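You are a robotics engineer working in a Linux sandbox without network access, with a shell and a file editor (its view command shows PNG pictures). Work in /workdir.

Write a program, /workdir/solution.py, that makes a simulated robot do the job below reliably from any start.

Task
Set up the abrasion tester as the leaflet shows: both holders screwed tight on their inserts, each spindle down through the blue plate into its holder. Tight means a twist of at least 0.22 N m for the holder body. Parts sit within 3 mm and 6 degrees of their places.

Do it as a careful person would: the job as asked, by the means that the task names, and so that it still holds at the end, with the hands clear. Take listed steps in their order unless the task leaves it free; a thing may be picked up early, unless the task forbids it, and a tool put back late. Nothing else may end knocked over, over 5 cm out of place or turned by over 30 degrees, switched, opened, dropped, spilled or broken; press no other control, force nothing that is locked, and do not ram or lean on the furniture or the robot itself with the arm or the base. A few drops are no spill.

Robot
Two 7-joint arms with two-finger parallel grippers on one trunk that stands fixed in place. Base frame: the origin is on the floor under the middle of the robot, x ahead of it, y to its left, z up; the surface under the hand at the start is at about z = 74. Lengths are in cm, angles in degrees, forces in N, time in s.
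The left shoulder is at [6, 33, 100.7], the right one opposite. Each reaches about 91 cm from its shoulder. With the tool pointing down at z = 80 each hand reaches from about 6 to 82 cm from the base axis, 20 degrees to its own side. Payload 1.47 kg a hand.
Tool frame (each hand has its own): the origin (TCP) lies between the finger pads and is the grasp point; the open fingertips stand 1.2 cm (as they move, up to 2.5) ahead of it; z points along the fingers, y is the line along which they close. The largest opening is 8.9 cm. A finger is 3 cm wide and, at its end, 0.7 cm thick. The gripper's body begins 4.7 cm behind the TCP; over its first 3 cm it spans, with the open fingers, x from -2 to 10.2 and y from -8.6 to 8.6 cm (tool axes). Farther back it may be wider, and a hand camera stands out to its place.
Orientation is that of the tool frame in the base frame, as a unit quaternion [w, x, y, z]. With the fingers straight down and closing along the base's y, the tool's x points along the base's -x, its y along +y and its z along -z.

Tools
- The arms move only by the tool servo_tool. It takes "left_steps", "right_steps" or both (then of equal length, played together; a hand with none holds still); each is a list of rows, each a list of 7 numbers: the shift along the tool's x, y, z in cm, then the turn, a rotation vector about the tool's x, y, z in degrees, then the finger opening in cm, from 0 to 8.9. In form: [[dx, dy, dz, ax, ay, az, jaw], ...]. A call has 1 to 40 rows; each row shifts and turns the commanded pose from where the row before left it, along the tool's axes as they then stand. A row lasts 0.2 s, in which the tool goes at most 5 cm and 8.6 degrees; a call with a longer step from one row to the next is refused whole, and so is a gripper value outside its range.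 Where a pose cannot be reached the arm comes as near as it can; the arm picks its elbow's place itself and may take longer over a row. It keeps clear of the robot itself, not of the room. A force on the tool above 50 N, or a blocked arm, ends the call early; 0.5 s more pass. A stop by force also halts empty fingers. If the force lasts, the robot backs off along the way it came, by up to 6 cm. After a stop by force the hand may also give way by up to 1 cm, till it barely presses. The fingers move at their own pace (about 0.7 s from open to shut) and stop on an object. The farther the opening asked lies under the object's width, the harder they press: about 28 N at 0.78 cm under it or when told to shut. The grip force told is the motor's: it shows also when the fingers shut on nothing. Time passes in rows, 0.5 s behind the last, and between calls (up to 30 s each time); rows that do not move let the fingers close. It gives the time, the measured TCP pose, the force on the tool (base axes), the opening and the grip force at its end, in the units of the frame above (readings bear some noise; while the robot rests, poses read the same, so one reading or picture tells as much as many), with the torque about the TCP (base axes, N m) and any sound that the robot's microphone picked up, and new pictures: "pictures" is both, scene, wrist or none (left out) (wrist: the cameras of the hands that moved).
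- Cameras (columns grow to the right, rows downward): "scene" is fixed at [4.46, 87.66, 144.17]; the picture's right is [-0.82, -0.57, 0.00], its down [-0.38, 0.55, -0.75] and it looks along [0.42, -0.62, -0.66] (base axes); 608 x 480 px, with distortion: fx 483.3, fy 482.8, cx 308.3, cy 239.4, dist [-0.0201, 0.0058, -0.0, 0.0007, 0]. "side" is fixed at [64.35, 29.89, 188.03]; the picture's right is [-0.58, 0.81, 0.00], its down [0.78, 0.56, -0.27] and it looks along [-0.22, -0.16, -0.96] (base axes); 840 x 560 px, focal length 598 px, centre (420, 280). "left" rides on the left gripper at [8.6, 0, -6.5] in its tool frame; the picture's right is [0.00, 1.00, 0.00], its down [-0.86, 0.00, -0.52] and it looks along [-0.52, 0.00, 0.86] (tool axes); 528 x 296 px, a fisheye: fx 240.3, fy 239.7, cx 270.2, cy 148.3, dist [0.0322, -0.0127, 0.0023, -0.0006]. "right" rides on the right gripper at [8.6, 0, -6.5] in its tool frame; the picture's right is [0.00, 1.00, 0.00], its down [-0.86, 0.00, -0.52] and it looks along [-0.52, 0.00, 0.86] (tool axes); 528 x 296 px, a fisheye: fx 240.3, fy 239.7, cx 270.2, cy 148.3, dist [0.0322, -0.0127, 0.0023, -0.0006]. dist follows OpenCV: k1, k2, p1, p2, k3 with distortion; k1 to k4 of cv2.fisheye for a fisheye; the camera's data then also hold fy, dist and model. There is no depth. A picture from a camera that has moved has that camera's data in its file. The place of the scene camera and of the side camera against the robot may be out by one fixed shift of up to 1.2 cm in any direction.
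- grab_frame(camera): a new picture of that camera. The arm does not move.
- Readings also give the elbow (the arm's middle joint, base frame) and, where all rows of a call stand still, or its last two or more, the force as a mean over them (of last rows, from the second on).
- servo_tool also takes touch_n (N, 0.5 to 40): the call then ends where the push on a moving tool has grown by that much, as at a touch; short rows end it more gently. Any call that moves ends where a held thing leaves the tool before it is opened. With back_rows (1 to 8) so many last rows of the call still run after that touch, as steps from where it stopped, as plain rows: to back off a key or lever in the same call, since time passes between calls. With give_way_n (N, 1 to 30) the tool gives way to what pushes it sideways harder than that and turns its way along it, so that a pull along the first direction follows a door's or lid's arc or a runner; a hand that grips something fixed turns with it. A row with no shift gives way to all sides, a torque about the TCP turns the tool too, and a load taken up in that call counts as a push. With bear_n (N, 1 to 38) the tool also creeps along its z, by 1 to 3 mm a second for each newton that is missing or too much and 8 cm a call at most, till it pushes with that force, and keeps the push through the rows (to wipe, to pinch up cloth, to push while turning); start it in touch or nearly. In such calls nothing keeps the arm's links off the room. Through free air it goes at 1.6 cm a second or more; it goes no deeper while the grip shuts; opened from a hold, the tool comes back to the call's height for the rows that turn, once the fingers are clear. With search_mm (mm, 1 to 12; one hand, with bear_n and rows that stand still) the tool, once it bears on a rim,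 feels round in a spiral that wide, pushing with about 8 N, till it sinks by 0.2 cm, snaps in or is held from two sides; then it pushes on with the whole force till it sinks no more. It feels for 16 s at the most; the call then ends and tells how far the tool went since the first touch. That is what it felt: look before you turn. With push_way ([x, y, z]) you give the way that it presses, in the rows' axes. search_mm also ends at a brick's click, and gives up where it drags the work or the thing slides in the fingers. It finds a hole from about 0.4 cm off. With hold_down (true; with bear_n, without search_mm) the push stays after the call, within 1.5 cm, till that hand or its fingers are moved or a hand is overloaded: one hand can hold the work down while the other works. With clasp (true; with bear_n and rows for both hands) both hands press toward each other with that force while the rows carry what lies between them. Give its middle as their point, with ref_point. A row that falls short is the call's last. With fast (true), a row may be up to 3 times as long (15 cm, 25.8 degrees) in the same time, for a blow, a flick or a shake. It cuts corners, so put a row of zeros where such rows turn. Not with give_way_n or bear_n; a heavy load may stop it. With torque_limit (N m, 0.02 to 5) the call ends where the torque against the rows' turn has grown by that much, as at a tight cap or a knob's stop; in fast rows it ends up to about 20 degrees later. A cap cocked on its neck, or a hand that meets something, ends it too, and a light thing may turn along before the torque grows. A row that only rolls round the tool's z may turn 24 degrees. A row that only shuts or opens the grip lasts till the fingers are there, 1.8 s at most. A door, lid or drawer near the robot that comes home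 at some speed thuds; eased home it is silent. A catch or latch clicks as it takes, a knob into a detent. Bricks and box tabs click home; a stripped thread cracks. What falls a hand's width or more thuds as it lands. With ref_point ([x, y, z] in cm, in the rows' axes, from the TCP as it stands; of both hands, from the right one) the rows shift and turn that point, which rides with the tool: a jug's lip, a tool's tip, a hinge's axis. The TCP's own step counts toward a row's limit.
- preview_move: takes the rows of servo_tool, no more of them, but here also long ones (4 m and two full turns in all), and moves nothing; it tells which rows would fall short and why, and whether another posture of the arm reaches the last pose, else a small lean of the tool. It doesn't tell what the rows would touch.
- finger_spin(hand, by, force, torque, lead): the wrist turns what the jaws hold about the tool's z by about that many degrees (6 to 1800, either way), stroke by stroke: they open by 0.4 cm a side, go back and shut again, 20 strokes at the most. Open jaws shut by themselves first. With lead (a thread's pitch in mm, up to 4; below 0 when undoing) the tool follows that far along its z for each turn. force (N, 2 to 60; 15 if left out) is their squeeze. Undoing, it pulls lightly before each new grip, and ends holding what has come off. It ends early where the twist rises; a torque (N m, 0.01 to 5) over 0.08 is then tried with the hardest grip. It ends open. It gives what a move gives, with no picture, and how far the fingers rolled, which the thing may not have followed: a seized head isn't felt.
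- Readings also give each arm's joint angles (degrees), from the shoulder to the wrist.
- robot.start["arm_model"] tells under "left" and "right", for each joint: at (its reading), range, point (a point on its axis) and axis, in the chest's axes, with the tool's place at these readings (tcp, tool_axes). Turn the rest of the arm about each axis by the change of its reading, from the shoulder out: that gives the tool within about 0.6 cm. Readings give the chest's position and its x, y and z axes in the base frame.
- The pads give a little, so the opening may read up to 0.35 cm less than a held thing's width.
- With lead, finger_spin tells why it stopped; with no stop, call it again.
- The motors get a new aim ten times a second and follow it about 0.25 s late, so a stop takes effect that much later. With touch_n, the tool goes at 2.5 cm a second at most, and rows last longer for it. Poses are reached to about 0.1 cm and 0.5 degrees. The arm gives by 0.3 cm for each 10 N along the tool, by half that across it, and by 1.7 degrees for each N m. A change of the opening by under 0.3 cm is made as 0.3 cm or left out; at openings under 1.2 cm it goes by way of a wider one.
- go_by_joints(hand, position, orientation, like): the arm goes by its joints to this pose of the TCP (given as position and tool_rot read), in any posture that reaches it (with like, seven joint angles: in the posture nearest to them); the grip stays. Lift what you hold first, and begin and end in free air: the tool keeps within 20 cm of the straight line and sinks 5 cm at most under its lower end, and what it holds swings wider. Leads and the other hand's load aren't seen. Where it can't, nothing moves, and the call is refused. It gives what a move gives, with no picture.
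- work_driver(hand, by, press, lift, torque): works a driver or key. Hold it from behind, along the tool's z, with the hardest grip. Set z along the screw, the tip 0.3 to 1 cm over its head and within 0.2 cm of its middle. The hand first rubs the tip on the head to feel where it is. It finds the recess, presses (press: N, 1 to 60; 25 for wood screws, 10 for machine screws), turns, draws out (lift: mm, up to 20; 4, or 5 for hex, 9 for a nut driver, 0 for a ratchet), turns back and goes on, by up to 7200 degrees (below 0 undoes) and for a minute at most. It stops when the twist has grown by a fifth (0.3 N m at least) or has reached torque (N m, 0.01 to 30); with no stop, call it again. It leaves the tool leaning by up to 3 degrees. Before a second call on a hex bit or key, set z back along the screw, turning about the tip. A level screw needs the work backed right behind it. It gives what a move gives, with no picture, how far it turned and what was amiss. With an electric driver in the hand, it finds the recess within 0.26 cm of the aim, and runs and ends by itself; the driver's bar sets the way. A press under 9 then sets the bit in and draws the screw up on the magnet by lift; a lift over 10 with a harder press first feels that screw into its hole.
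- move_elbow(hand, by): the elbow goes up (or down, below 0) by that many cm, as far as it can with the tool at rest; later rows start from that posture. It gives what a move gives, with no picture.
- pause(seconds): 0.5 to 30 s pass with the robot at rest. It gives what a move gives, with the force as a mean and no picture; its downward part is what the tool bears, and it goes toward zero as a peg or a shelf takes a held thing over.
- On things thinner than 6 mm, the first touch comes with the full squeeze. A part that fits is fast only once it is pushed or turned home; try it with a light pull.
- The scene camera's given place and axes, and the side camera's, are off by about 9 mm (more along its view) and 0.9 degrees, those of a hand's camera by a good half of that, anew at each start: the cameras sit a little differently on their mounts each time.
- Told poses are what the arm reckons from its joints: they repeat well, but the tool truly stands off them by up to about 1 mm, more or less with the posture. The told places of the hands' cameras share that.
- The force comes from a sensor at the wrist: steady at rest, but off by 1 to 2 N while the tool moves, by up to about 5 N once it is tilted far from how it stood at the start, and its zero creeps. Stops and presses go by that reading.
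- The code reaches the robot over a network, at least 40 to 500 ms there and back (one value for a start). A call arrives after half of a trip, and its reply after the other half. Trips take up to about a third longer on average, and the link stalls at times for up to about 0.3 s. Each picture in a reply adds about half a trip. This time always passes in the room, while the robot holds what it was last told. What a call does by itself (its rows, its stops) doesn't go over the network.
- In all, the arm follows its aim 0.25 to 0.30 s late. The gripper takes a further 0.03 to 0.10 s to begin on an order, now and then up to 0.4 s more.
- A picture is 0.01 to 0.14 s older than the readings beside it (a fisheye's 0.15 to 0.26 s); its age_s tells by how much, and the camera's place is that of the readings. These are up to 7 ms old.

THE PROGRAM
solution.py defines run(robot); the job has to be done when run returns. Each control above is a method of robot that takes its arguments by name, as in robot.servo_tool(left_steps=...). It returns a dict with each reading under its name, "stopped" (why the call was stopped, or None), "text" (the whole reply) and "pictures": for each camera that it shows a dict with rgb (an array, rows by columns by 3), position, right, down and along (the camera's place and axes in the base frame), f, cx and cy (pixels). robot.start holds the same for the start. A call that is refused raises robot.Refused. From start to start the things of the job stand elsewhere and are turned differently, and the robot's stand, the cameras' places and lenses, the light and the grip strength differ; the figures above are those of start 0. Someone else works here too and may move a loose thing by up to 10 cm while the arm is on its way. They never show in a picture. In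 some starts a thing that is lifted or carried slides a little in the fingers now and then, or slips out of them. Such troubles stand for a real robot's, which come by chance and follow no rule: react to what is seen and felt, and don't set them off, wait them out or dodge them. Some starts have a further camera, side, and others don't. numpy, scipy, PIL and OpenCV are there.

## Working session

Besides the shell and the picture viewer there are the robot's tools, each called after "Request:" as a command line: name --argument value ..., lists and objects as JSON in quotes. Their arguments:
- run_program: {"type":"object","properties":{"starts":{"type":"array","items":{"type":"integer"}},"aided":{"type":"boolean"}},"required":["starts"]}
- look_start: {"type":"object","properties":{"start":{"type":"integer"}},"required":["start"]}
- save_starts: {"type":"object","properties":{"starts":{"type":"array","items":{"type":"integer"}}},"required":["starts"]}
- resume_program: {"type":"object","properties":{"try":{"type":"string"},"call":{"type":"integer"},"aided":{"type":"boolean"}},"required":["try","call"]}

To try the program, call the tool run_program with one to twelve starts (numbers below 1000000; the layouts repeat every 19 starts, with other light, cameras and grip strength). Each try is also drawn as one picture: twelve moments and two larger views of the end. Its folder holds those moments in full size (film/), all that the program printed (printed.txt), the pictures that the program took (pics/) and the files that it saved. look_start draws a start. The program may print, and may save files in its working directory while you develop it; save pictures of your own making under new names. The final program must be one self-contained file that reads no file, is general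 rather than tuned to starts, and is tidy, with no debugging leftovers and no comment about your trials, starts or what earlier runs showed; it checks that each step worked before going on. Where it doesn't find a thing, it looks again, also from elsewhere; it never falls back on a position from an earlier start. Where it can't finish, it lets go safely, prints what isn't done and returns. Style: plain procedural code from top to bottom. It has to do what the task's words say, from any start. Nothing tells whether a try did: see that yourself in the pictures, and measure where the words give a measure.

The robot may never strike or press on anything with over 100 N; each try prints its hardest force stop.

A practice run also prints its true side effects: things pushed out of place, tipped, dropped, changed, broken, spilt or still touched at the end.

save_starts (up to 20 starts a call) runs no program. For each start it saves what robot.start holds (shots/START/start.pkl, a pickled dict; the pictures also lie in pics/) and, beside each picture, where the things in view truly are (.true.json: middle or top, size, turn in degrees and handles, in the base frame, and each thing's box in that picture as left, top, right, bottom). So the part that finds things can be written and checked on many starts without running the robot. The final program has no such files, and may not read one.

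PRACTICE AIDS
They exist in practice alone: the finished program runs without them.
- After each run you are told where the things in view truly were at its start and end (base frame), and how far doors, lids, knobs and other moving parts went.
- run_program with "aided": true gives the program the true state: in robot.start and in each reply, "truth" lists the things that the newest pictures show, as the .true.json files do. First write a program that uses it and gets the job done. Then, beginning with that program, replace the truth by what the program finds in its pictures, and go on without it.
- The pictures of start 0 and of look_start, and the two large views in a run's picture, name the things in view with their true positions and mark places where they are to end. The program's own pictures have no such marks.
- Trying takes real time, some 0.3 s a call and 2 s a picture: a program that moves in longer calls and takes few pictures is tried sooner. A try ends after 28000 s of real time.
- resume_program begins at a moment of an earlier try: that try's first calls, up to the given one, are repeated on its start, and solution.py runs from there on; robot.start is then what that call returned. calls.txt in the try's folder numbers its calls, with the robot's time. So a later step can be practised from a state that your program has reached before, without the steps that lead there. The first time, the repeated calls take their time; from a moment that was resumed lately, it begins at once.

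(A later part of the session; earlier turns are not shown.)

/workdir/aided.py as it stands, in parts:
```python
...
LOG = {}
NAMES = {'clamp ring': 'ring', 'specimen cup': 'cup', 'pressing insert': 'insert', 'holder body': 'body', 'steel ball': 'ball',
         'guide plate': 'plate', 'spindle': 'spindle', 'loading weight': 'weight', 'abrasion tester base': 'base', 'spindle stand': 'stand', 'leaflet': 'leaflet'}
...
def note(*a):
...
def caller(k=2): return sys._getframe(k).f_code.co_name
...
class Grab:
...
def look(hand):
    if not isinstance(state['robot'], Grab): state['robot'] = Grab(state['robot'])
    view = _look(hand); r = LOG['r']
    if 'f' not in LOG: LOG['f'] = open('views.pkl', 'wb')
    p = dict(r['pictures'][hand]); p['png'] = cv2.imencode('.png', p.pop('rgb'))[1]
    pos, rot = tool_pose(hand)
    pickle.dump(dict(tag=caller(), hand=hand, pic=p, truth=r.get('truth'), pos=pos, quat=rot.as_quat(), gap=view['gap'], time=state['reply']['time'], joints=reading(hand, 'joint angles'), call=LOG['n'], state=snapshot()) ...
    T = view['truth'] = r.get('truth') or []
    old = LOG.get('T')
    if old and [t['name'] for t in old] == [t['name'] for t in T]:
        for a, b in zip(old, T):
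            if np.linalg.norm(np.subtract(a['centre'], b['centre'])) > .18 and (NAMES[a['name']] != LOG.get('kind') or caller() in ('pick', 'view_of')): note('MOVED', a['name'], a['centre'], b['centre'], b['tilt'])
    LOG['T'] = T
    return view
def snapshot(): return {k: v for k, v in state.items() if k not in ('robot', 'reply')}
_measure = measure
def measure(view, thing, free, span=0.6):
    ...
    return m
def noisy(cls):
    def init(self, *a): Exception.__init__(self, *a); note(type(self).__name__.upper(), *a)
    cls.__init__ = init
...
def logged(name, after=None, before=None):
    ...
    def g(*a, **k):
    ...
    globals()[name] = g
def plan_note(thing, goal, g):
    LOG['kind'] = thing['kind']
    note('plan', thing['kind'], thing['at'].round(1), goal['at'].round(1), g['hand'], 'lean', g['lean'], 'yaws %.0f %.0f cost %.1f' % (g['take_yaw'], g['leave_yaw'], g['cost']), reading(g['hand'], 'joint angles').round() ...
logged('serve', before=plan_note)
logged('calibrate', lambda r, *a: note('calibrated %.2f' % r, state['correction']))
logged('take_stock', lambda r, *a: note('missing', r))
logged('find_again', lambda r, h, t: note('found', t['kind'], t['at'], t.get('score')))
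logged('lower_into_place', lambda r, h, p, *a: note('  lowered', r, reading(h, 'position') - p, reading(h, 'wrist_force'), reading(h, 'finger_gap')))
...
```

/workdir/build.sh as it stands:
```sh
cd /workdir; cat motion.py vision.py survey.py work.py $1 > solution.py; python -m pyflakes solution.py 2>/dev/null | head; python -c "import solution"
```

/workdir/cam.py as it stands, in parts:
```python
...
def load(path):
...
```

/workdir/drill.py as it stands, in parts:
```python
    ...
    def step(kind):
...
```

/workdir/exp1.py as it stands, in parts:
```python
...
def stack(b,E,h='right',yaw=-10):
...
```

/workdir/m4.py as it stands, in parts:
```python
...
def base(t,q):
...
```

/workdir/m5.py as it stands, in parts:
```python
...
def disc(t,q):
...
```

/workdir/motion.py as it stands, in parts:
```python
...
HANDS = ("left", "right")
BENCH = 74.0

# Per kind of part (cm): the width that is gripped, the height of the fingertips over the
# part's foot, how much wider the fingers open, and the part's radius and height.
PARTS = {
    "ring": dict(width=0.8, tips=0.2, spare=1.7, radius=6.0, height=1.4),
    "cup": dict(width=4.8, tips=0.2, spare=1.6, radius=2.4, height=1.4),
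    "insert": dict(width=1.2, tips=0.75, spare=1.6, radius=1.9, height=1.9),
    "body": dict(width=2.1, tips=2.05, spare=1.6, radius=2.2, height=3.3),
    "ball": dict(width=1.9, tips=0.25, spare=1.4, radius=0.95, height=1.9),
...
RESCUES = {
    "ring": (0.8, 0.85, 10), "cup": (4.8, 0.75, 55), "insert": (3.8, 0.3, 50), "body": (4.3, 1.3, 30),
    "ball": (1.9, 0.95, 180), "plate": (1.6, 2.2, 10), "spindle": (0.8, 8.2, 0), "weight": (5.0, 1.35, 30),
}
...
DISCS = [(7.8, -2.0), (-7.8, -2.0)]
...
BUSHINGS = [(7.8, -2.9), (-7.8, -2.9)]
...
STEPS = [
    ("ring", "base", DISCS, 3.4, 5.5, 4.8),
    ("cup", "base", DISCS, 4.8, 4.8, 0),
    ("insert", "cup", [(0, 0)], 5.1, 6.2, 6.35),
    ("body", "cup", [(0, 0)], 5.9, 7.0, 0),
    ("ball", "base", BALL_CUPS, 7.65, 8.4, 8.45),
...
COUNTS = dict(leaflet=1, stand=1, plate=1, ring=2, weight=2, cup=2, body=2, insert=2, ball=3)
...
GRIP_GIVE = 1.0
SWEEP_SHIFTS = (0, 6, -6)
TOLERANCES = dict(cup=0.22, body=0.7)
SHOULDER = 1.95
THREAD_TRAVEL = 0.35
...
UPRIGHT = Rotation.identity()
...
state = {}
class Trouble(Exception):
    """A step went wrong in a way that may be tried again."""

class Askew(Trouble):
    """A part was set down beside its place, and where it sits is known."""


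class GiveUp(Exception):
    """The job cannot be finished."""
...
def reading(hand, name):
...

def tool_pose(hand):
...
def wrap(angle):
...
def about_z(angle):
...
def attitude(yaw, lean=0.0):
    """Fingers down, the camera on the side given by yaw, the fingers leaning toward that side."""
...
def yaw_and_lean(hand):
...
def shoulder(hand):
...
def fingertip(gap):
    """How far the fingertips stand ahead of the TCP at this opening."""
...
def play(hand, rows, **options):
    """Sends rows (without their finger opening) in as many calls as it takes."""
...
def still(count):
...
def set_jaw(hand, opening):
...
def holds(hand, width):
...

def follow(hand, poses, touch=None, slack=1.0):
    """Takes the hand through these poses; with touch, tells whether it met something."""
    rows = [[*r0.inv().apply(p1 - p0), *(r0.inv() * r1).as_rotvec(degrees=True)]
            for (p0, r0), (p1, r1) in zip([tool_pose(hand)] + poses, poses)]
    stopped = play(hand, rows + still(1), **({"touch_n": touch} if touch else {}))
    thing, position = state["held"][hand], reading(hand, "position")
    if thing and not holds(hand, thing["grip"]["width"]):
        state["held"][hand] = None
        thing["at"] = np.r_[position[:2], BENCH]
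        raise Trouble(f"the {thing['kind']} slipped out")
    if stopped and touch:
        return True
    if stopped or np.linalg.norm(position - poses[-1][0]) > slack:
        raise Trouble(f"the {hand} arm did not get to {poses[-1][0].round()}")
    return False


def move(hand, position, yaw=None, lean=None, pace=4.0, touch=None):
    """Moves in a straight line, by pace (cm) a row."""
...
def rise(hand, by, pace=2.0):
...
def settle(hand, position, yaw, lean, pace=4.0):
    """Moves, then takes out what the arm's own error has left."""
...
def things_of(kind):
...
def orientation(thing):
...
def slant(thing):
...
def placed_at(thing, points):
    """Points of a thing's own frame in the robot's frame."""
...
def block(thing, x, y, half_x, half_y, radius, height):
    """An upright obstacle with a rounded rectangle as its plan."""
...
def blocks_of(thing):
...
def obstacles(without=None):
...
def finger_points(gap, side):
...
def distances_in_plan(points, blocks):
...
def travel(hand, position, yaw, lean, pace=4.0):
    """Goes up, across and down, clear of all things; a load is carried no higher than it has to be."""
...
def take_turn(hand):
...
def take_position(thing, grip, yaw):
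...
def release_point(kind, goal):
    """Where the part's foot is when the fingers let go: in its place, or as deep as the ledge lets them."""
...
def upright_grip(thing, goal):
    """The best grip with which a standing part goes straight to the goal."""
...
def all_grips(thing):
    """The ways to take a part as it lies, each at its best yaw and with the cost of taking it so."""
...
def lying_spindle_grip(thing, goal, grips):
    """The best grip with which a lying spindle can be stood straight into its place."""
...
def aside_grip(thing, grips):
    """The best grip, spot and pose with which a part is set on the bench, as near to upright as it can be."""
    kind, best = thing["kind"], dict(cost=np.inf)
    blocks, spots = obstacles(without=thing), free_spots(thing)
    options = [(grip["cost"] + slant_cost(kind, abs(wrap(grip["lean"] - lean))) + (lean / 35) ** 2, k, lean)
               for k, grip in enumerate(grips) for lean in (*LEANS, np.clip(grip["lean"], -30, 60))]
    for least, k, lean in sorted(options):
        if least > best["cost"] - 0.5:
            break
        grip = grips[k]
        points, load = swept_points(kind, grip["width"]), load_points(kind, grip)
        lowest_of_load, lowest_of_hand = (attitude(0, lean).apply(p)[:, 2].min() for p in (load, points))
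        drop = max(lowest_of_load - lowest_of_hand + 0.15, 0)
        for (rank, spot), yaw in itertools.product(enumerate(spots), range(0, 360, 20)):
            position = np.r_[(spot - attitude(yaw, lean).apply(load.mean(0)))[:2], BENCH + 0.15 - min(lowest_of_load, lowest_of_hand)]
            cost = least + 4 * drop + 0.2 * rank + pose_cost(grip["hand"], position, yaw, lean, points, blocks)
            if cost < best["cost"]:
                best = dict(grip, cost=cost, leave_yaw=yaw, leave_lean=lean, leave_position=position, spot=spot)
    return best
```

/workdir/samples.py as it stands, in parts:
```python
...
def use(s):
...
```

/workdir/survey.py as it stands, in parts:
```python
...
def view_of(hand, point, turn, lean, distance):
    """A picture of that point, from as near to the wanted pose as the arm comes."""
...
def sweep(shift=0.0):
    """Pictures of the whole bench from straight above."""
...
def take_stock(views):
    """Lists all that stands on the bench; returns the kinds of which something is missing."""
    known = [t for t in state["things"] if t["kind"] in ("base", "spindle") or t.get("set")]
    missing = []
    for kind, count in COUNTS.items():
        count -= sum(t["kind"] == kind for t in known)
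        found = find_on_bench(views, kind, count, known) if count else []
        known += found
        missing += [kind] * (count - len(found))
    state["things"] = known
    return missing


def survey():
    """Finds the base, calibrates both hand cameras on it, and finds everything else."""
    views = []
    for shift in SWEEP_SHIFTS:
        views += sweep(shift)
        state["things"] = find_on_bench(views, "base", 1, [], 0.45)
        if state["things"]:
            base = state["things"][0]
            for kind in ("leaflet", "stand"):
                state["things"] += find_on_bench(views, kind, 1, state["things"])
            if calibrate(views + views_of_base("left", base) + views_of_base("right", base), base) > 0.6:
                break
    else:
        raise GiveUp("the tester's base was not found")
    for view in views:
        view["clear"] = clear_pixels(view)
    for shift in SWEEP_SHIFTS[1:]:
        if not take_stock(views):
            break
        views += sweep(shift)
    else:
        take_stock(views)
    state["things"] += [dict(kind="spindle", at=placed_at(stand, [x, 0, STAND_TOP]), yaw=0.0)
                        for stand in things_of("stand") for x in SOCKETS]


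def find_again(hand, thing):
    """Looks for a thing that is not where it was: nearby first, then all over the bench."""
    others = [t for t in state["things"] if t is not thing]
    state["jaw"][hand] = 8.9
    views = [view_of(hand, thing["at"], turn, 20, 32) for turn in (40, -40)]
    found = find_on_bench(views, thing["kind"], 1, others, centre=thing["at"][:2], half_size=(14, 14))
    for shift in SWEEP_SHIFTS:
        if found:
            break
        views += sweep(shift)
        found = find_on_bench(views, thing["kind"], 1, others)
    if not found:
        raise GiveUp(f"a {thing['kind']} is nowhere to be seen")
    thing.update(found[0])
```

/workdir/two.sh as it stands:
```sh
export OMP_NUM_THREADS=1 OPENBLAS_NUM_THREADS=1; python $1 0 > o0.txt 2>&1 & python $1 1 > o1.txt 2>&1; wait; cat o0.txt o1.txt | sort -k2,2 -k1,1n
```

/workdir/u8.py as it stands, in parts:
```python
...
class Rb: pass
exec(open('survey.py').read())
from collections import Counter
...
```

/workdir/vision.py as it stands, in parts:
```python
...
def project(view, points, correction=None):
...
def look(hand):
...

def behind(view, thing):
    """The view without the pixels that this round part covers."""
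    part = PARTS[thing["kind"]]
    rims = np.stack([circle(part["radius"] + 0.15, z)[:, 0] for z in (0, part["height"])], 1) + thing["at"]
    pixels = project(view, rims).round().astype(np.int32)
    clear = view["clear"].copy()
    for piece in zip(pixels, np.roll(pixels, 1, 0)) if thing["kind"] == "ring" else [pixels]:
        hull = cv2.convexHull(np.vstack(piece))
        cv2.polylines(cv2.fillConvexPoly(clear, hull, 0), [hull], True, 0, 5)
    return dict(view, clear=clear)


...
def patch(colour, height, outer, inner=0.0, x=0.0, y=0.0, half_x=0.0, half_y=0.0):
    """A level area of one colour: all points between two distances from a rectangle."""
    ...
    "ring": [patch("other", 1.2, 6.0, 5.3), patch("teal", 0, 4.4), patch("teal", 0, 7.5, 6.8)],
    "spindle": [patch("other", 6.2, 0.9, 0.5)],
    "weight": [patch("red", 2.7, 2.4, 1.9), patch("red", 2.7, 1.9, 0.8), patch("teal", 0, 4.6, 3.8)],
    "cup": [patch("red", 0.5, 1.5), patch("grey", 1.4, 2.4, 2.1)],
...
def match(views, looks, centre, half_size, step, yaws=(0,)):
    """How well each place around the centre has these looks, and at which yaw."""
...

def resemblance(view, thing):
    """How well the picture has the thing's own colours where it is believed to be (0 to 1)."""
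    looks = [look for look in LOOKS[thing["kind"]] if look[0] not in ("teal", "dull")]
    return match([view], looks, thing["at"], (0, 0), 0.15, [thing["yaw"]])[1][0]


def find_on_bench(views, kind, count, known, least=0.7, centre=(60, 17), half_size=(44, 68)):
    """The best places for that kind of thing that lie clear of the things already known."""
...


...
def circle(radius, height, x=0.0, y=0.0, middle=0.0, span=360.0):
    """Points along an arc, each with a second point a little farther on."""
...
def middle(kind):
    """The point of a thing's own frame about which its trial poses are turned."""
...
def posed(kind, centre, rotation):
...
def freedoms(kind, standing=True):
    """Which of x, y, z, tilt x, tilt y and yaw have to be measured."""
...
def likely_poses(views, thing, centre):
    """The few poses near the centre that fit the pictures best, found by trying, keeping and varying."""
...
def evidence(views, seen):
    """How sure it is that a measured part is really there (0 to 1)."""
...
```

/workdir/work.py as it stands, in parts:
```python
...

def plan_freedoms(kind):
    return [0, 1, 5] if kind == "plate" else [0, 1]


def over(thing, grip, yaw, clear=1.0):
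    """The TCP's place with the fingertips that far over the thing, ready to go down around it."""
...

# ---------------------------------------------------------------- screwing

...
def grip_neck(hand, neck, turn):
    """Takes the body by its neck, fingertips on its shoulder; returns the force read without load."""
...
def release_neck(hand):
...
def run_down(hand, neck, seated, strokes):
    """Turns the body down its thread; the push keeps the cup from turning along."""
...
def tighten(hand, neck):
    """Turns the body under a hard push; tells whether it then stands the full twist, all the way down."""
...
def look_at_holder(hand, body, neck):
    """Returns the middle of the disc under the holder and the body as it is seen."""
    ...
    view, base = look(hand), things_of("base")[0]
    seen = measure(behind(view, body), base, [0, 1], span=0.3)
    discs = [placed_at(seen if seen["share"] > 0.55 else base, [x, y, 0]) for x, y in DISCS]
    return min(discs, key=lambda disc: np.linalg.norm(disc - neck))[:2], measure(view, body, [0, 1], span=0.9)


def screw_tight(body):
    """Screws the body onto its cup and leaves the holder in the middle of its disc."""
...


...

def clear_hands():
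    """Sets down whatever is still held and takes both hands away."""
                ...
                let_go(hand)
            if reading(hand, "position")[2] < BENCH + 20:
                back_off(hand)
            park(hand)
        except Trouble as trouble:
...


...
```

```bash
cd /workdir; grep -h "MOVED spindle" runs/02[5-9]*/out.txt runs/030*/out.txt | head -5; python - <<'EOF'
def rep(a, b, n=1):
    global s
    assert s.count(a) >= 1, a
    s = s.replace(a, b) if n == 0 else s.replace(a, b, n)
s = open('motion.py').read()
rep('''class Askew(Trouble):
    """A part was set down beside its place, and where it sits is known."""


''', '')
rep("TOLERANCES = dict(cup=0.22, body=0.7)", "TOLERANCES = dict(ring=0.5, cup=0.22, body=0.7, ball=1.0)")
rep('''def follow(hand, poses''', '''def lose_hold(hand):
    """Notes that the hand's part is loose again, about where it was held."""
    thing, state["held"][hand] = state["held"][hand], None
    position, rotation = tool_pose(hand)
    foot = position + rotation.apply(thing["grip"]["in_tool"])
    thing.update(at=np.r_[foot[:2], BENCH], yaw=thing["yaw"] + yaw_and_lean(hand)[0] - thing["grip"]["take_yaw"], tilt=UPRIGHT)


def follow(hand, poses''')
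rep('''        state["held"][hand] = None
        thing["at"] = np.r_[position[:2], BENCH]
''', '''        lose_hold(hand)
''')
rep("leave_position=position, spot=spot)", "leave_position=position)")
open('motion.py', 'w').write(s)

s = open('vision.py').read()
a = s.index("def resemblance"); b = s.index("def find_on_bench")
s = s[:a] + s[b:]
rep('''    "spindle": [patch("other", 6.2, 0.9, 0.5)],
''', '')
rep('''def behind(view, thing):
    """The view without the pixels that this round part covers."""
    part = PARTS[thing["kind"]]
    rims = np.stack([circle(part["radius"] + 0.15, z)[:, 0] for z in (0, part["height"])], 1) + thing["at"]
    pixels = project(view, rims).round().astype(np.int32)
    clear = view["clear"].copy()
    for piece in zip(pixels, np.roll(pixels, 1, 0)) if thing["kind"] == "ring" else [pixels]:
        hull = cv2.convexHull(np.vstack(piece))
        cv2.polylines(cv2.fillConvexPoly(clear, hull, 0), [hull], True, 0, 5)
    return dict(view, clear=clear)
''', '''def masked(view, bodies, margin):
    """The view without the pixels that these convex bodies cover."""
    clear = view["clear"].copy()
    for points in bodies:
        shape = cv2.convexHull(project(view, points.reshape(-1, 3)).round().astype(np.int32))
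        cv2.polylines(cv2.fillConvexPoly(clear, shape, 0), [shape], True, 0, margin)
    return dict(view, clear=clear)


def behind(view, thing):
    """The view without the pixels that this standing round part covers."""
    part = PARTS[thing["kind"]]
    rims = np.stack([circle(part["radius"] + 0.15, z)[:, 0] for z in (0, part["height"])], 1) + thing["at"]
    return masked(view, np.hstack([rims, np.roll(rims, 1, 0)]) if thing["kind"] == "ring" else [rims], 5)
''')
rep("def find_on_bench(views, kind, count, known, least=0.7, centre=(60, 17), half_size=(44, 68)):", "def find_on_bench(views, kind, count, known, least=0.7, centre=BENCH_MIDDLE, half_size=BENCH_HALF_SIZE):")
open('vision.py', 'w').write(s)
s = open('motion.py').read()
rep("BENCH = 74.0\n", "BENCH = 74.0\nBENCH_MIDDLE = (60, 17)\nBENCH_HALF_SIZE = (44, 68)\n")
open('motion.py', 'w').write(s)

s = open('survey.py').read()
s = s[:s.index("def find_again")]
rep('''    state["things"] += [dict(kind="spindle"''', '''    state["first views"] = views
    state["first places"] = [thing["at"].copy() for thing in state["things"] if thing["kind"] in PARTS]
    state["things"] += [dict(kind="spindle"''')
rep('''    known = [t for t in state["things"] if t["kind"] in ("base", "spindle") or t.get("set")]
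    missing = []
    for kind, count in COUNTS.items():
        count -= sum(t["kind"] == kind for t in known)
        found = find_on_bench(views, kind, count, known) if count else []
''', '''    known, missing = things_of("base"), []
    for kind, count in COUNTS.items():
        found = find_on_bench(views, kind, count, known)
''')
s += '''# ---------------------------------------------------------------- finding a lost part

def hands_by_ease(point):
    return sorted(HANDS, key=lambda hand: abs(np.linalg.norm((point - shoulder(hand))[:2]) - 48))


def search_near(thing, point, goals):
    """Looks at a place from four sides; returns the best sighting of the part there."""
    kind, hand = thing["kind"], hands_by_ease(point)[0]
    take_turn(hand)
    state["jaw"][hand] = 8.9
    point, blocks = np.r_[point[:2], BENCH], obstacles(without=thing)
    top = np.max(blocks[:, 2], where=distances_in_plan(point[None], blocks)[0] < 2, initial=BENCH)
    target = np.r_[point[:2], min(top, BENCH + 8)]
    views = [view_of(hand, target, turn, lean, 28) for turn, lean in ((100, 0), (0, 15), (-80, 0), (-150, 0))]
    standing = [dict(goal, kind=kind) for goal in goals]
    if kind == "plate":
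        standing += find_on_bench(views, kind, 1, [], centre=point[:2], half_size=(14, 14))
    sightings = [measure(views, guess, freedoms(kind), 0.5) for guess in standing]
    sightings += [measure(views, guess, freedoms(kind, standing=kind == "ball"), 0) for guess in likely_poses(views, thing, point)]
    return surest([dict(seen, evidence=evidence(views, seen)) for seen in sightings])


def surest(sightings):
    return max(sightings, key=lambda seen: seen["evidence"])


def corners_of(block):
    x, y, top, yaw, half_x, half_y, radius = block
    rim = np.vstack([circle(radius, 0, *corner)[:, 0] for corner in itertools.product((-half_x, half_x), (-half_y, half_y))])
    return np.vstack([about_z(yaw).apply(rim) + [x, y, z] for z in (BENCH, top)])


def stray_places(views, thing):
    """Places where the bench was bare at first and something unknown lies now."""
    bodies = [corners_of(block) for block in obstacles(without=thing)[:-len(HANDS)]]
    area = [*BENCH_MIDDLE, BENCH], BENCH_HALF_SIZE, 0.4
    places, scores, _ = match([masked(view, bodies, 1) for view in views], [patch("other", 1.0, 0.8), patch("teal", 0, 6, 3)], *area)
    scores = scores ** 2 * np.maximum(match(state["first views"], [patch("teal", 1.0, 0.8)], *area)[1], 0.4)
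    found = []
    while len(found) < 4 and scores.max() > 0.2:
        found.append(places[scores.argmax()])
        scores[np.linalg.norm(places - found[-1], axis=1) < 9] = 0
    return found


def places_to_search(thing, sightings):
    """Where the part was last, the best sighting so far, whatever is new on the bench, and the base."""
    yield thing["at"]
    if sightings[0]["evidence"] > 0.55:
        yield sightings[0]["at"]
    for shift in SWEEP_SHIFTS:
        yield from stray_places(sweep(shift), thing)
        yield from placed_at(things_of("base")[0], [[8, shift, 0], [-8, shift, 0]])


def at_rest(thing, seen, goals):
    """Tidies a sighting: rings and weights stand on either end, and what all but stands does so on what is under it."""
    kind, centre = seen["kind"], placed_at(seen, middle(seen["kind"]))
    if kind in ("ring", "weight") and slant(seen) > 90:
        seen = posed(kind, centre, orientation(seen) * attitude(0))
    if slant(seen) < 5:
        seen, blocks = posed(kind, centre, about_z(seen["yaw"])), obstacles(without=thing)
        levels = np.r_[BENCH, blocks[distances_in_plan(centre[None], blocks)[0] < PARTS[kind]["radius"], 2],
                       [goal["at"][2] for goal in goals if np.linalg.norm((goal["at"] - centre)[:2]) < 1]]
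        level = levels[np.argmin(abs(levels - seen["at"][2]))]
        if abs(level - seen["at"][2]) < 0.35:
            seen["at"][2] = level
    return {key: seen[key] for key in ("at", "yaw", "tilt")}


def find_again(thing, goals):
    """Looks for a part until it is seen for sure; the longer that takes, the less sureness is asked."""
    sightings = []
    for point in places_to_search(thing, sightings):
        sightings.append(search_near(thing, point, goals))
        if surest(sightings)["evidence"] > max(0.7 - 0.02 * len(sightings), 0.58):
            thing.update(at_rest(thing, surest(sightings), goals))
            return
    raise GiveUp(f"one {thing['kind']} is nowhere to be seen")
'''
open('survey.py', 'w').write(s)

s = open('work.py').read()
a = s.index("def plan_freedoms"); b = s.index("# ---------------------------------------------------------------- screwing")
s = s[:a] + '''def over(thing, position, rotation, clear):
    """The place straight over this one at which the fingertips are that far above the thing."""
    tips = rotation.apply(finger_points(RESCUES[thing["kind"]][0], 1))[:, 2].min()
    return np.r_[position[:2], max(block[2] for block in blocks_of(thing)) - tips + clear]


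def see_closely(hand, thing):
    """Measures the thing where the hand's camera sees it; tells whether it is there."""
    views = [look(hand)]
    seen = measure(views, thing, freedoms(thing["kind"]), span=0.9)
    is_there = evidence(views, seen) > 0.5
    if is_there:
        thing.update({key: seen[key] for key in ("at", "yaw", "tilt")})
    return is_there


def pick(thing, grip):
    hand, lean, yaw, kind = grip["hand"], grip["take_lean"], grip["take_yaw"], thing["kind"]
    take_turn(hand)
    state["jaw"][hand] = 8.0
    travel(hand, over(thing, take_position(thing, grip, yaw), attitude(yaw, lean), 2.0), yaw, lean)
    yaw_before = thing["yaw"]
    if not see_closely(hand, thing):
        raise Trouble(f"the {kind} is not where it was")
    yaw += wrap(thing["yaw"] - yaw_before)
    position = take_position(thing, grip, yaw)
    state["jaw"][hand] = grip["width"] + PARTS[kind]["spare"]
    move(hand, over(thing, position, attitude(yaw, lean), 1.0), yaw, lean, pace=0.4)
    if move(hand, position, yaw, lean, pace=0.5, touch=5):
        if reading(hand, "position")[2] > position[2] + 0.4:
            raise Trouble(f"the fingers met something on the way to the {kind}")
        position[2] = reading(hand, "position")[2] + 0.1
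    settle(hand, position, yaw, lean)
    set_jaw(hand, grip["width"] - GRIP_GIVE)
    if not holds(hand, grip["width"]):
        raise Trouble(f"the grip on the {kind} missed")
    off = tool_pose(hand)[1].inv().apply(position - reading(hand, "position"))
    thing["grip"] = dict(grip, take_yaw=yaw, in_tool=grip["in_tool"] + [off[0], 0, 0])
    state["held"][hand] = thing
    rise(hand, 4.5 if kind == "spindle" else 2.5, pace=0.7)


def hops_around(yaw, was_lying):
    """Shifts at which to feel for the place; a part that was taken lying is least sure along the yaw."""
    if was_lying:
        return [about_z(yaw).apply([0.14 * k * way, 0, 0]) for k in range(1, 7) for way in (1, -1)]
    return [about_z(360 * k / count).apply([radius, 0, 0]) for radius, count in ((0.13, 6), (0.26, 8)) for k in range(count)]


def lower_into_place(hand, position, yaw, lean, beyond, slack, hops):
    """Lowers a held part to its place, hopping around it while the part lands too high."""
    for hop in [None] + hops:
        spot = position if hop is None else position + hop
        if hop is not None:
            rise(hand, 0.4)
            move(hand, [*spot[:2], reading(hand, "position")[2]], yaw, lean)
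        move(hand, spot - [0, 0, beyond], yaw, lean, pace=0.25, touch=3.5)
        if reading(hand, "position")[2] < position[2] + slack:
            return True
    return False


def aim(thing, goal):
    """Measures the goal and the held part in one picture; returns how far the part has slid down."""
    grip = thing["grip"]
    view = look(grip["hand"])
    position, rotation = view["tool"]
    held = dict(kind=thing["kind"], at=position + rotation.apply(grip["in_tool"]), yaw=goal["yaw"])
    if thing["kind"] != "plate":
        seen = measure([behind(view, held)], goal["guide"], [0, 1], span=0.5)
        if seen["share"] > 0.55:
            goal["at"][:2] = placed_at(seen, [*goal["place"], 0])[:2]
    if goal["ledge"] > BENCH:
        return 0.0
    return max(held["at"][2] - measure([view], held, [2], span=1.0)["at"][2], 0)


def place(thing, goal):
    grip, kind = thing["grip"], thing["kind"]
    hand, yaw, lean = grip["hand"], grip["leave_yaw"], grip["lean"]
    from_foot = -attitude(yaw, lean).apply(grip["in_tool"])
    travel(hand, np.r_[goal["at"][:2], goal["entry"] + 3.5] + from_foot, yaw, lean, pace=1.5 if kind == "ball" else 3.0)
    slide = aim(thing, goal)
    settle(hand, np.r_[goal["at"][:2], goal["entry"] + slide + 1.2] + from_foot, yaw, lean, pace=1.0)
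    on_ledge, was_lying = release_point(kind, goal)[2] > goal["at"][2], slant(thing) > 1
    position = release_point(kind, goal) + from_foot + [0, 0, slide]
    slack = 2.0 if was_lying else 0.9 if kind == "ring" else 0.4
    if not lower_into_place(hand, position, yaw, lean, 0 if on_ledge else slide + 0.6, slack, hops_around(yaw, was_lying)):
        raise Trouble(f"the {kind} does not go into its place")
    let_go(hand)
    thing.update(at=goal["at"].copy(), yaw=goal["yaw"])
    move(hand, over(thing, *tool_pose(hand), 1.5), yaw, lean, pace=1.0)
    state["jaw"][hand] = 8.0
    rise(hand, 1.5, pace=0.5)


def set_aside(way):
    """Sets the held part down on a free spot of the bench."""
    hand, position, yaw, lean = way["hand"], way["leave_position"], way["leave_yaw"], way["leave_lean"]
    travel(hand, position + [0, 0, 2.5], yaw, lean, pace=3.0)
    move(hand, position - [0, 0, 1.0], yaw, lean, pace=0.25, touch=3)
    let_go(hand)
    rise(hand, 7, pace=1.0)


def let_go(hand):
    width = state["held"][hand]["grip"]["width"]
    lose_hold(hand)
    set_jaw(hand, width + 1.2)


def in_place(thing, goal):
    off = thing["at"] - goal["at"]
    is_aligned = thing["kind"] != "plate" or abs(wrap(thing["yaw"] - goal["yaw"])) < 3
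    return slant(thing) < 1 and abs(off[2]) < 0.1 and np.hypot(*off[:2]) < TOLERANCES.get(thing["kind"], 0.3) and is_aligned


''' + s[b:]
rep("measure(behind(view, body), base,", "measure([behind(view, body)], base,")
rep("measure(view, body, [0, 1], span=0.9)", "measure([view], body, [0, 1], span=0.9)")
a = s.index("def screw_tight"); b = s.index("def clear_hands")
s = s[:a] + '''def screw_tight(hand, body):
    """Screws the body onto its cup and leaves the holder in the middle of its disc."""
    take_turn(hand)
    neck = body["at"] + [0, 0, SHOULDER + fingertip(PARTS["body"]["width"])]
    seated = neck[2] - THREAD_TRAVEL
    neck[:2] = look_at_holder(hand, body, neck)[0]
    state["jaw"][hand] = 4.5
    for strokes in (5, 0, 2, 4):
        run_down(hand, neck, seated, strokes)
        if tighten(hand, neck):
            break
    else:
        raise Trouble("the holder body does not get tight")
    tight = dict(body, at=np.r_[neck[:2], body["at"][2] - THREAD_TRAVEL])
    for _ in range(3):
        for turn in (-45, 45):
            grip_neck(hand, neck, turn)
            release_neck(hand)
        neck[:2], seen = look_at_holder(hand, tight, neck)
        if seen["share"] > 0.55 and np.linalg.norm(seen["at"][:2] - neck[:2]) < 0.18:
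            body.update(tight)
            return
        state["jaw"][hand] = 4.5
    raise Trouble("the holder does not stay in the middle of its disc")


def finish_holder(body):
    for hand in hands_by_ease(body["at"]) * 2:
        try:
            return screw_tight(hand, body)
        except Trouble as trouble:
            reason = trouble
            back_off(hand)
    raise GiveUp(reason)


# ---------------------------------------------------------------- the job

def next_move(kind, goals, first):
    """Pairs loose parts with open places; returns a part, its goal (None for a spot on the bench) and its grip."""
    loose = [thing for thing in things_of(kind) if not thing.get("set")]
    if len(loose) < len(goals):
        raise GiveUp(f"one {kind} was not found")
    grips = {(i, j): upright_grip(thing, goal) if slant(thing) < 1 else dict(cost=np.inf)
             for i, thing in enumerate(loose) for j, goal in enumerate(goals)}
    pairings = [list(enumerate(order)) for order in itertools.permutations(range(len(goals)))]
    pairing = min(pairings, key=lambda pairs: sum(min(grips[pair]["cost"], 50) for pair in pairs))
    i, j = min(pairing, key=lambda pair: (loose[pair[0]] is not first, grips[pair]["cost"]))
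    thing, goal, grip = loose[i], goals[j], grips[i, j]
    if np.isinf(grip["cost"]):
        ways = all_grips(thing)
        if kind == "spindle":
            goal, grip = min(((goal, lying_spindle_grip(thing, goal, ways)) for goal in goals), key=lambda pair: pair[1]["cost"])
        if np.isinf(grip["cost"]):
            goal, grip = None, aside_grip(thing, ways)
    if np.isinf(grip["cost"]):
        raise GiveUp(f"one {kind} lies where it cannot be taken")
    return thing, goal, grip


def back_off(hand):
    """Lets go of anything fixed and lifts the empty hand, as far as it will go."""
    try:
        if reading(hand, "grasp_force") > 5:
            set_jaw(hand, max(state["jaw"][hand], reading(hand, "finger_gap") + 1.2))
        rise(hand, 5)
    except Trouble:
        play(hand, still(2))


def free_hand(hand):
    """After a trouble: a part that is still held goes onto the bench, and the hand gets clear."""
    for _ in range(3):
        thing = state["held"][hand]
        if not thing:
            return back_off(hand)
        way = aside_grip(thing, [dict(thing["grip"], cost=0)])
        if np.isinf(way["cost"]):
            break
        try:
            set_aside(way)
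        except Trouble:
            note_miss(hand)
    if state["held"][hand]:
        raise GiveUp(f"one {thing['kind']} could not be set down")


def note_miss(hand):
    state["misses"].append((hand, reading(hand, "position"), *yaw_and_lean(hand)))


def serve(thing, goal, grip):
    """One attempt to bring a part to its goal; tells whether it was then seen to sit there."""
    hand = grip["hand"]
    try:
        pick(thing, grip)
        if goal:
            place(thing, goal)
            return see_closely(hand, thing) and in_place(thing, goal)
        set_aside(grip)
    except Trouble:
        note_miss(hand)
        free_hand(hand)
    return False


def do_step(kind, guide_kind, places, foot, entry, ledge):
    goals = [dict(at=np.r_[placed_at(guide, [*spot, 0])[:2], BENCH + foot], yaw=guide["yaw"], entry=BENCH + entry,
                  ledge=BENCH + ledge, guide=guide, place=spot) for guide in things_of(guide_kind) for spot in places]
    thing = None
    for _ in range(len(goals) + 10):
        thing, goal, grip = next_move(kind, goals, thing)
        if not serve(thing, goal, grip):
            find_again(thing, goals)
        still_open = [goal for goal in goals if not in_place(thing, goal)]
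        if len(still_open) < len(goals):
            if kind == "body":
                finish_holder(thing)
            thing["set"], goals = True, still_open
        if not goals:
            return
    raise GiveUp(f"one {kind} could not be set in its place")


''' + s[b:]
rep('''            if reading(hand, "position")[2] < BENCH + 20:
                back_off(hand)
''', '''            if reading(hand, "position")[2] < BENCH + 20:
                back_off(hand)
''')
open('work.py', 'w').write(s)

s = open('aided.py').read()
a = s.index("_measure = measure"); b = s.index("def noisy")
s = s[:a] + '''def error_of(view, m):
    c = [t for t in view.get('truth') or [] if NAMES[t['name']] == m['kind']]
    if not c: return ''
    mid = placed_at(m, [0, 0, PARTS[m['kind']]['height'] / 2 if m['kind'] in PARTS else 5.4])
    t = min(c, key=lambda t: np.linalg.norm(t['centre'] - mid))
    return 'err %s tilt %.0f/%s' % (mid - t['centre'], slant(m), t['tilt'])
_measure = measure
def measure(views, thing, free, span=0.6):
    m = _measure(views, thing, free, span)
    LOG['view'] = views[-1]
    if len(views) == 1: note('  see', caller(), thing['kind'], m['at'] - thing['at'], 'sh %.2f' % m['share'], 'ev %.2f' % evidence(views, m) if caller() == 'see_closely' else '', error_of(views[0], m))
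    return m
''' + s[b:]
a = s.index("def plan_note"); b = s.index("logged('serve'")
s = s[:a] + '''def plan_note(thing, goal, g):
    LOG['kind'] = thing['kind']
    note('plan', thing['kind'], thing['at'].round(1), 'slant %.0f' % slant(thing), goal['at'].round(1) if goal else 'ASIDE %s lean %.0f' % (g['leave_position'].round(1), g['leave_lean']), g['hand'],
         'lean %.0f/%.0f' % (g['take_lean'], g['lean']), 'pad', g['pad'], 'yaws %.0f %.0f cost %.1f' % (g['take_yaw'], g['leave_yaw'], g['cost']))
''' + s[b:]
rep("logged('find_again', lambda r, h, t: note('found', t['kind'], t['at'], t.get('score')))", """logged('find_again', lambda r, t, g: note('found', t['kind'], t['at'], 'slant %.0f' % slant(t)))
logged('search_near', lambda r, t, p, g: note(' search', p[:2].round(1), r['at'], 'ev %.2f' % r['evidence'], error_of(LOG['view'], r)))
logged('stray_places', lambda r, *a: note(' strays', [p[:2].round(1).tolist() for p in r]))""")
rep("caller() in ('pick', 'view_of')", "caller() in ('view_of',)")
rep("if k not in ('robot', 'reply')}", "if k not in ('robot', 'reply', 'first views')}")
open('aided.py', 'w').write(s)
EOF
sh build.sh aided.py; wc solution.py; cat u8.py | head -30
```

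```text
573 1055 MOVED spindle [55.7, -10.5, 79.4] [55.4, -10.6, 79.4] 0
573 1055 MOVED spindle [55.4, -15.1, 79.4] [55.1, -15.2, 79.4] 0
638 1181 MOVED spindle [55.3, -10.6, 79.4] [52.6, 3.8, 76.2] 68
 1691 10279 83602 solution.py
from dev import *
import json
class Rb: pass
exec(open('survey.py').read())
from collections import Counter
C = Counter()
for f in FS:
    V = [mk(v) for v in views(f)[:1]]
    T = V[0]['truth']
    rb = Rb(); rb.start = pickle.load(open('shots/0/start.pkl', 'rb')); 
    state.update(robot=rb, things=T, misses=[])
    base = [t for t in T if t['kind'] == 'base'][0]
    line_ = []
    for kind, guide, places, foot, entry, ledge in STEPS:
        places = DISCS if guide != 'base' else places
        loose = [t for t in T if t['kind'] == kind]
        goals = [dict(at=placed_at(base, [x, y, foot]), yaw=base['yaw'], ledge=74 + ledge) for x, y in places]
        G = {(i, j): best_grip(t, g) for i, t in enumerate(loose) for j, g in enumerate(goals)}
        p = min(itertools.permutations(range(len(goals)), len(loose)), key=lambda p: sum(min(G[i, j]['cost'], 50) for i, j in enumerate(p)))
        for i, j in enumerate(p):
            g = G[i, j]; loose[i].update(at=goals[j]['at'], yaw=base['yaw'])
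            if g['cost'] > 3 or g['lean'] > 12: line_.append('%s:%s%s/%.0f' % (kind, g.get('hand', '-')[0], g.get('lean'), g['cost']) + ('L' if g.get('width') == 5.2 else ''))
    print(f[14:25], ' '.join(line_))
```

```bash
cd /workdir; sed -i 's/best_grip/upright_grip/; s/    T = V\[0\]\[.truth.\]/    T = [{k: x for k, x in t.items() if k != "tilt"} for t in V[0]["truth"]]/' u8.py
cat > y6.py <<'EOF'
from samples import *
import sys
exec(open('survey.py').read()+open('work.py').read())
np.set_printoptions(precision=1,suppress=True,linewidth=200)
S=pickle.load(open('samples.pkl','rb'))
class R: start=pickle.load(open('shots/0/start.pkl','rb'))
import os
found=pickle.load(open('found%s.pkl'%sys.argv[1],'rb')) if os.path.exists('found%s.pkl'%sys.argv[1]) else {}
for i in range(int(sys.argv[1]),len(S),2):
    s=S[i]; state.update(s['state']); state['robot']=R; kind=s['kind']; c=np.array(s['true']['centre'])
    state['misses']=[]; state['first places']=[t['at'] for t in views('runs/031_start%s/views.pkl'%s['run'])[30]['state']['things'] if t['kind'] in PARTS and t['at'][2]<74.3] if 0 else [np.r_[t['centre'][:2],74] for t in s['views'][0]['truth'] if NAMES[t['name']] in PARTS and t['centre'][2]<76 and t['centre'][2]>70]
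    thing=dict(kind=kind,yaw=s['true']['yaw']+10 if kind=='plate' else 0,at=c)
    if i not in found:
        V=use(s)[-4:]; state['misses']=[]
        centre=s['start'] if len(s['views'])==4 else np.r_[c[:2]+[2,-1.5],74]
        C=[measure(V,g,freedoms(kind,kind=='ball'),0) for g in likely_poses(V,thing,centre)]
        found[i]=surest([dict(m,evidence=evidence(V,m)) for m in C])
    m=found[i]; err=np.linalg.norm(placed_at(m,[0,0,PARTS[kind]['height']/2])-c)
    head='%d %s %d z%.1f ev %.2f err %.2f'%(i,kind,s['true']['tilt'],c[2],m['evidence'],err)
    if err>.5: print(head,'LOST'); continue
    thing.update(at_rest(thing,m,[])); 
    state['things']=[t for t in state['things'] if not t.get('gone') and not (t['kind']==kind and not t.get('set'))]+[thing]
    base=things_of('base')[0]; step=[x for x in STEPS if x[0]==kind][0]
    spots=step[2] if step[1]=='base' else DISCS if step[1]=='cup' else [(x,y+.9) for x,y in BUSHINGS]
    goals=[dict(at=np.r_[placed_at(base,[*spots[0],0])[:2],74+step[3]],yaw=base['yaw'],ledge=74+step[5])]
    t=time.time()
    try:
        _,goal,g=next_move(kind,goals,None)
        print(head,'->',g['hand'][0],'lean %.0f/%.0f'%(g['take_lean'],g['lean']),g['pad'],'aside %.0f'%g['leave_lean'] if goal is None else 'direct','cost %.1f %.0fs'%(g['cost'],time.time()-t),flush=True)
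    except GiveUp as e: print(head,'GIVEUP',flush=True)
pickle.dump(found,open('found%s.pkl'%sys.argv[1],'wb'))
EOF
rm -f found?.pkl; time sh two.sh y6.py
```

```text
5 ball 28 z78.3 ev 0.55 err 13.11 LOST
18 ball 86 z74.9 ev 0.75 err 0.13 -> l lean 12/12 [-0.5  0.   2.5] direct cost 6.5 0s
43 ball 11 z79.7 ev 0.74 err 0.14 -> r lean 0/0 [0.  0.  2.5] direct cost 0.0 0s
44 ball 38 z74.9 ev 0.70 err 0.20 GIVEUP
51 ball 19 z78.3 ev 0.66 err 0.26 -> l lean 0/0 [0.  0.  2.5] direct cost 3.6 1s
53 ball 69 z74.9 ev 0.69 err 0.12 GIVEUP
70 ball 63 z74.9 ev 0.68 err 0.10 GIVEUP
4 body 0 z75.6 ev 0.76 err 0.08 -> l lean 0/0 [0.  0.  2.5] direct cost 0.1 0s
17 body 0 z81.8 ev 0.75 err 0.04 -> l lean 0/0 [0.  0.  2.5] direct cost 0.0 0s
25 body 180 z80.5 ev 0.79 err 0.14 -> l lean -30/149 [0.  0.  1.1] aside 45 cost 21.9 7s
35 body 50 z84.1 ev 0.78 err 0.10 -> l lean 15/-36 [0. 0. 2.] aside -30 cost 3.5 1s
42 body 9 z80.7 ev 0.79 err 0.10 -> r lean 15/8 [0.  0.  1.7] aside 8 cost 1.4 6s
50 body 0 z75.6 ev 0.79 err 0.08 -> r lean 0/0 [0.  0.  2.5] direct cost 0.0 0s
69 body 0 z80.5 ev 0.76 err 0.10 -> l lean 0/0 [0.  0.  2.5] direct cost 0.0 0s
1 cup 80 z81.1 ev 0.65 err 0.09 -> l lean 45/-35 [0.9 0.  1.9] aside -30 cost 12.4 2s
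6 cup 0 z79.5 ev 0.75 err 0.06 -> l lean 12/12 [-0.5  0.   2.3] direct cost 2.3 0s
14 cup 0 z79.5 ev 0.80 err 0.07 -> l lean 0/0 [0.  0.  2.3] direct cost 0.1 0s
19 cup 59 z76.4 ev 0.65 err 0.14 -> l lean 0/59 [-0.9  0.   1. ] aside 30 cost 7.1 3s
23 cup 68 z76.5 ev 0.67 err 0.09 -> r lean 45/-23 [0.9 0.  1.9] aside -23 cost 8.8 2s
32 cup 0 z79.5 ev 0.76 err 0.13 -> l lean 0/0 [0.  0.  2.3] direct cost 3.1 1s
36 cup 180 z74.7 ev 0.85 err 0.13 -> l lean -30/151 [0.9 0.  1.9] aside 45 cost 21.9 8s
40 cup 90 z76.4 ev 0.61 err 0.13 -> l lean -15/75 [-0.9  0.   1.6] aside 45 cost 6.9 3s
45 cup 0 z79.5 ev 0.83 err 0.04 -> l lean 0/0 [0.  0.  2.3] direct cost 2.1 0s
48 cup 0 z79.5 ev 0.76 err 0.13 -> l lean 0/0 [0.  0.  2.3] direct cost 0.0 0s
54 cup 180 z74.7 ev 0.81 err 0.04 -> l lean 0/180 [-0.9  0.   1.9] aside 45 cost 26.1 4s
66 cup 90 z76.4 ev 0.54 err 15.72 LOST
71 cup 0 z74.7 ev 0.83 err 0.04 -> l lean 0/0 [0.  0.  2.3] direct cost 0.2 0s
3 insert 135 z75.0 ev 0.79 err 0.19 -> r lean 30/-110 [0.9 0.  2.1] aside -30 cost 28.5 3s
16 insert 0 z78.3 ev 0.80 err 0.10 -> r lean 0/0 [0.  0.  2.5] direct cost 0.3 0s
24 insert 0 z79.7 ev 0.78 err 0.07 -> l lean 0/0 [0.  0.  2.5] direct cost 0.0 0s
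26 insert 0 z79.7 ev 0.82 err 6.11 LOST
34 insert 0 z74.9 ev 0.85 err 0.10 -> r lean 0/0 [0.  0.  2.5] direct cost 0.0 0s
41 insert 0 z79.7 ev 0.80 err 0.08 -> r lean 0/0 [0.  0.  2.5] direct cost 0.4 0s
49 insert 135 z75.0 ev 0.87 err 0.12 -> l lean 15/-125 [-0.9  0.   1.7] aside -30 cost 28.1 4s
52 insert 0 z79.7 ev 0.83 err 0.05 -> l lean 0/0 [0.  0.  2.5] direct cost 1.0 0s
68 insert 0 z79.7 ev 0.57 err 8.00 LOST
9 plate 25 z80.1 ev 0.77 err 0.09 -> l lean -15/7 [0.  0.  1.2] aside 7 cost 2.2 0s
39 plate 19 z85.5 ev 0.78 err 0.12 -> l lean 15/-3 [0.  0.  0.9] aside -3 cost 4.3 0s
47 plate 23 z84.7 ev 0.78 err 0.09 -> l lean 0/-20 [0.  0.  0.9] aside -20 cost 5.9 0s
56 plate 15 z85.6 ev 0.81 err 0.06 -> l lean 0/-3 [0.  0.  1.2] aside -3 cost 3.5 0s
74 plate 9 z77.5 ev 0.82 err 0.12 -> l lean 0/5 [0.  0.  1.2] aside 5 cost 1.2 0s
0 ring 0 z78.1 ev 0.75 err 0.07 -> l lean 0/0 [0.  0.  2.5] direct cost 0.0 0s
2 ring 24 z77.1 ev 0.74 err 0.07 -> l lean 15/-9 [0.  0.  1.2] aside 0 cost 2.0 2s
13 ring 9 z75.7 ev 0.81 err 0.07 -> l lean 0/9 [0.  0.  1.2] aside 0 cost 1.4 2s
15 ring 15 z79.6 ev 0.77 err 0.02 -> l lean 15/0 [0.  0.  1.8] aside 0 cost 1.8 2s
31 ring 27 z77.3 ev 0.77 err 0.10 -> l lean 15/-10 [0.  0.  1.8] aside -15 cost 3.2 2s
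33 ring 15 z79.7 ev 0.76 err 0.09 -> r lean 15/-1 [0.  0.  1.8] aside 0 cost 1.5 3s
65 ring 13 z77.3 ev 0.78 err 0.11 -> l lean 0/-10 [0.  0.  1.2] aside 0 cost 2.2 4s
67 ring 16 z79.7 ev 0.77 err 0.06 -> r lean 15/-1 [0.  0.  1.8] aside -1 cost 1.7 3s
7 spindle 84 z75.0 ev 0.72 err 0.11 -> l lean -15/-98 [0.  0.  1.8] aside -15 cost 4.2 1s
10 spindle 84 z74.9 ev 0.74 err 0.13 -> l lean -15/70 [0.  0.  1.8] direct cost 4.2 1s
11 spindle 84 z75.0 ev 0.69 err 0.10 -> r lean 45/-37 [0.  0.  2.1] direct cost 17.4 1s
20 spindle 84 z75.0 ev 0.71 err 0.20 -> r lean 45/-40 [0.  0.  2.1] direct cost 5.2 0s
27 spindle 90 z79.8 ev 0.68 err 0.13 -> l lean -15/75 [0.  0.  1.8] direct cost 6.2 0s
28 spindle 52 z87.3 ev 0.68 err 0.12 -> l lean 15/-37 [0.  0.  1.2] direct cost 1.5 1s
30 spindle 42 z77.8 ev 0.63 err 0.12 GIVEUP
37 spindle 84 z75.0 ev 0.73 err 0.09 -> l lean -15/68 [0.  0.  1.8] direct cost 3.6 1s
46 spindle 84 z79.8 ev 0.68 err 0.10 GIVEUP
55 spindle 84 z75.0 ev 0.71 err 0.11 -> r lean 0/84 [0.  0.  1.8] direct cost 10.4 1s
57 spindle 84 z75.0 ev 0.72 err 0.16 -> l lean 0/86 [0.  0.  1.8] direct cost 4.9 1s
59 spindle 84 z85.0 ev 0.71 err 0.18 GIVEUP
61 spindle 84 z75.0 ev 0.72 err 0.15 -> r lean -30/53 [0.  0.  1.8] direct cost 5.3 1s
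63 spindle 84 z75.0 ev 0.76 err 0.16 -> l lean -15/-100 [0.  0.  1.8] aside -15 cost 6.2 1s
72 spindle 84 z75.0 ev 0.74 err 0.10 -> l lean -15/69 [0.  0.  1.8] direct cost 3.8 1s
8 weight 0 z78.7 ev 0.79 err 0.07 -> r lean 36/36 [-0.5  0.   2.3] direct cost 12.3 1s
12 weight 90 z76.5 ev 0.82 err 0.11 GIVEUP
21 weight 20 z79.5 ev 0.80 err 0.06 -> l lean 0/10 [0.  0.  1.9] aside 10 cost 5.6 5s
22 weight 90 z86.6 ev 0.83 err 0.11 -> l lean 0/90 [0.  0.  1.9] aside 60 cost 7.7 1s
29 weight 0 z85.4 ev 0.48 err 1.52 LOST
38 weight 0 z75.3 ev 0.85 err 0.17 -> r lean 36/36 [-0.5  0.   2.3] direct cost 9.1 1s
58 weight 93 z86.5 ev 0.84 err 0.19 -> l lean 0/88 [0.  0.  1.9] aside 60 cost 7.4 0s
60 weight 0 z85.4 ev 0.88 err 0.12 -> l lean 0/0 [0.  0.  2.3] direct cost 0.0 0s
62 weight 90 z76.4 ev 0.85 err 0.18 -> l lean 30/-59 [0. 0. 1.] aside -30 cost 5.3 2s
64 weight 0 z75.3 ev 0.88 err 0.20 -> l lean 0/0 [0.  0.  2.3] direct cost 7.4 1s
73 weight 0 z75.3 ev 0.88 err 0.09 -> l lean 0/0 [0.  0.  2.3] direct cost 0.2 0s
real	4m41.001s
user	8m34.198s
sys	0m18.182s
```

```bash
cd /workdir; time python u8.py
```

```text
022_start8/ 
023_start19 spindle:l28/6
023_start20 cup:-None/inf insert:r28/5 ball:l20/4 plate:l12/8L spindle:l36/8 spindle:r28/6 weight:l20/3
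023_start21 cup:l12/5
023_start22 plate:l0/3 spindle:r20/3 weight:r20/3
023_start23 spindle:r28/6
023_start24 plate:l0/3 spindle:r20/3 weight:r36/8
024_start25 
024_start26 weight:r20/4
024_start28 
024_start29 plate:l12/4 spindle:r20/4
024_start30 
024_start31 body:r20/3 ball:-None/inf plate:l12/5 spindle:l28/6 spindle:r20/4
024_start32 ball:r20/3
024_start33 
024_start34 
024_start35 plate:l0/3 spindle:r20/3
024_start36 
024_start37 
real	1m20.059s
user	1m18.178s
sys	0m0.251s
```

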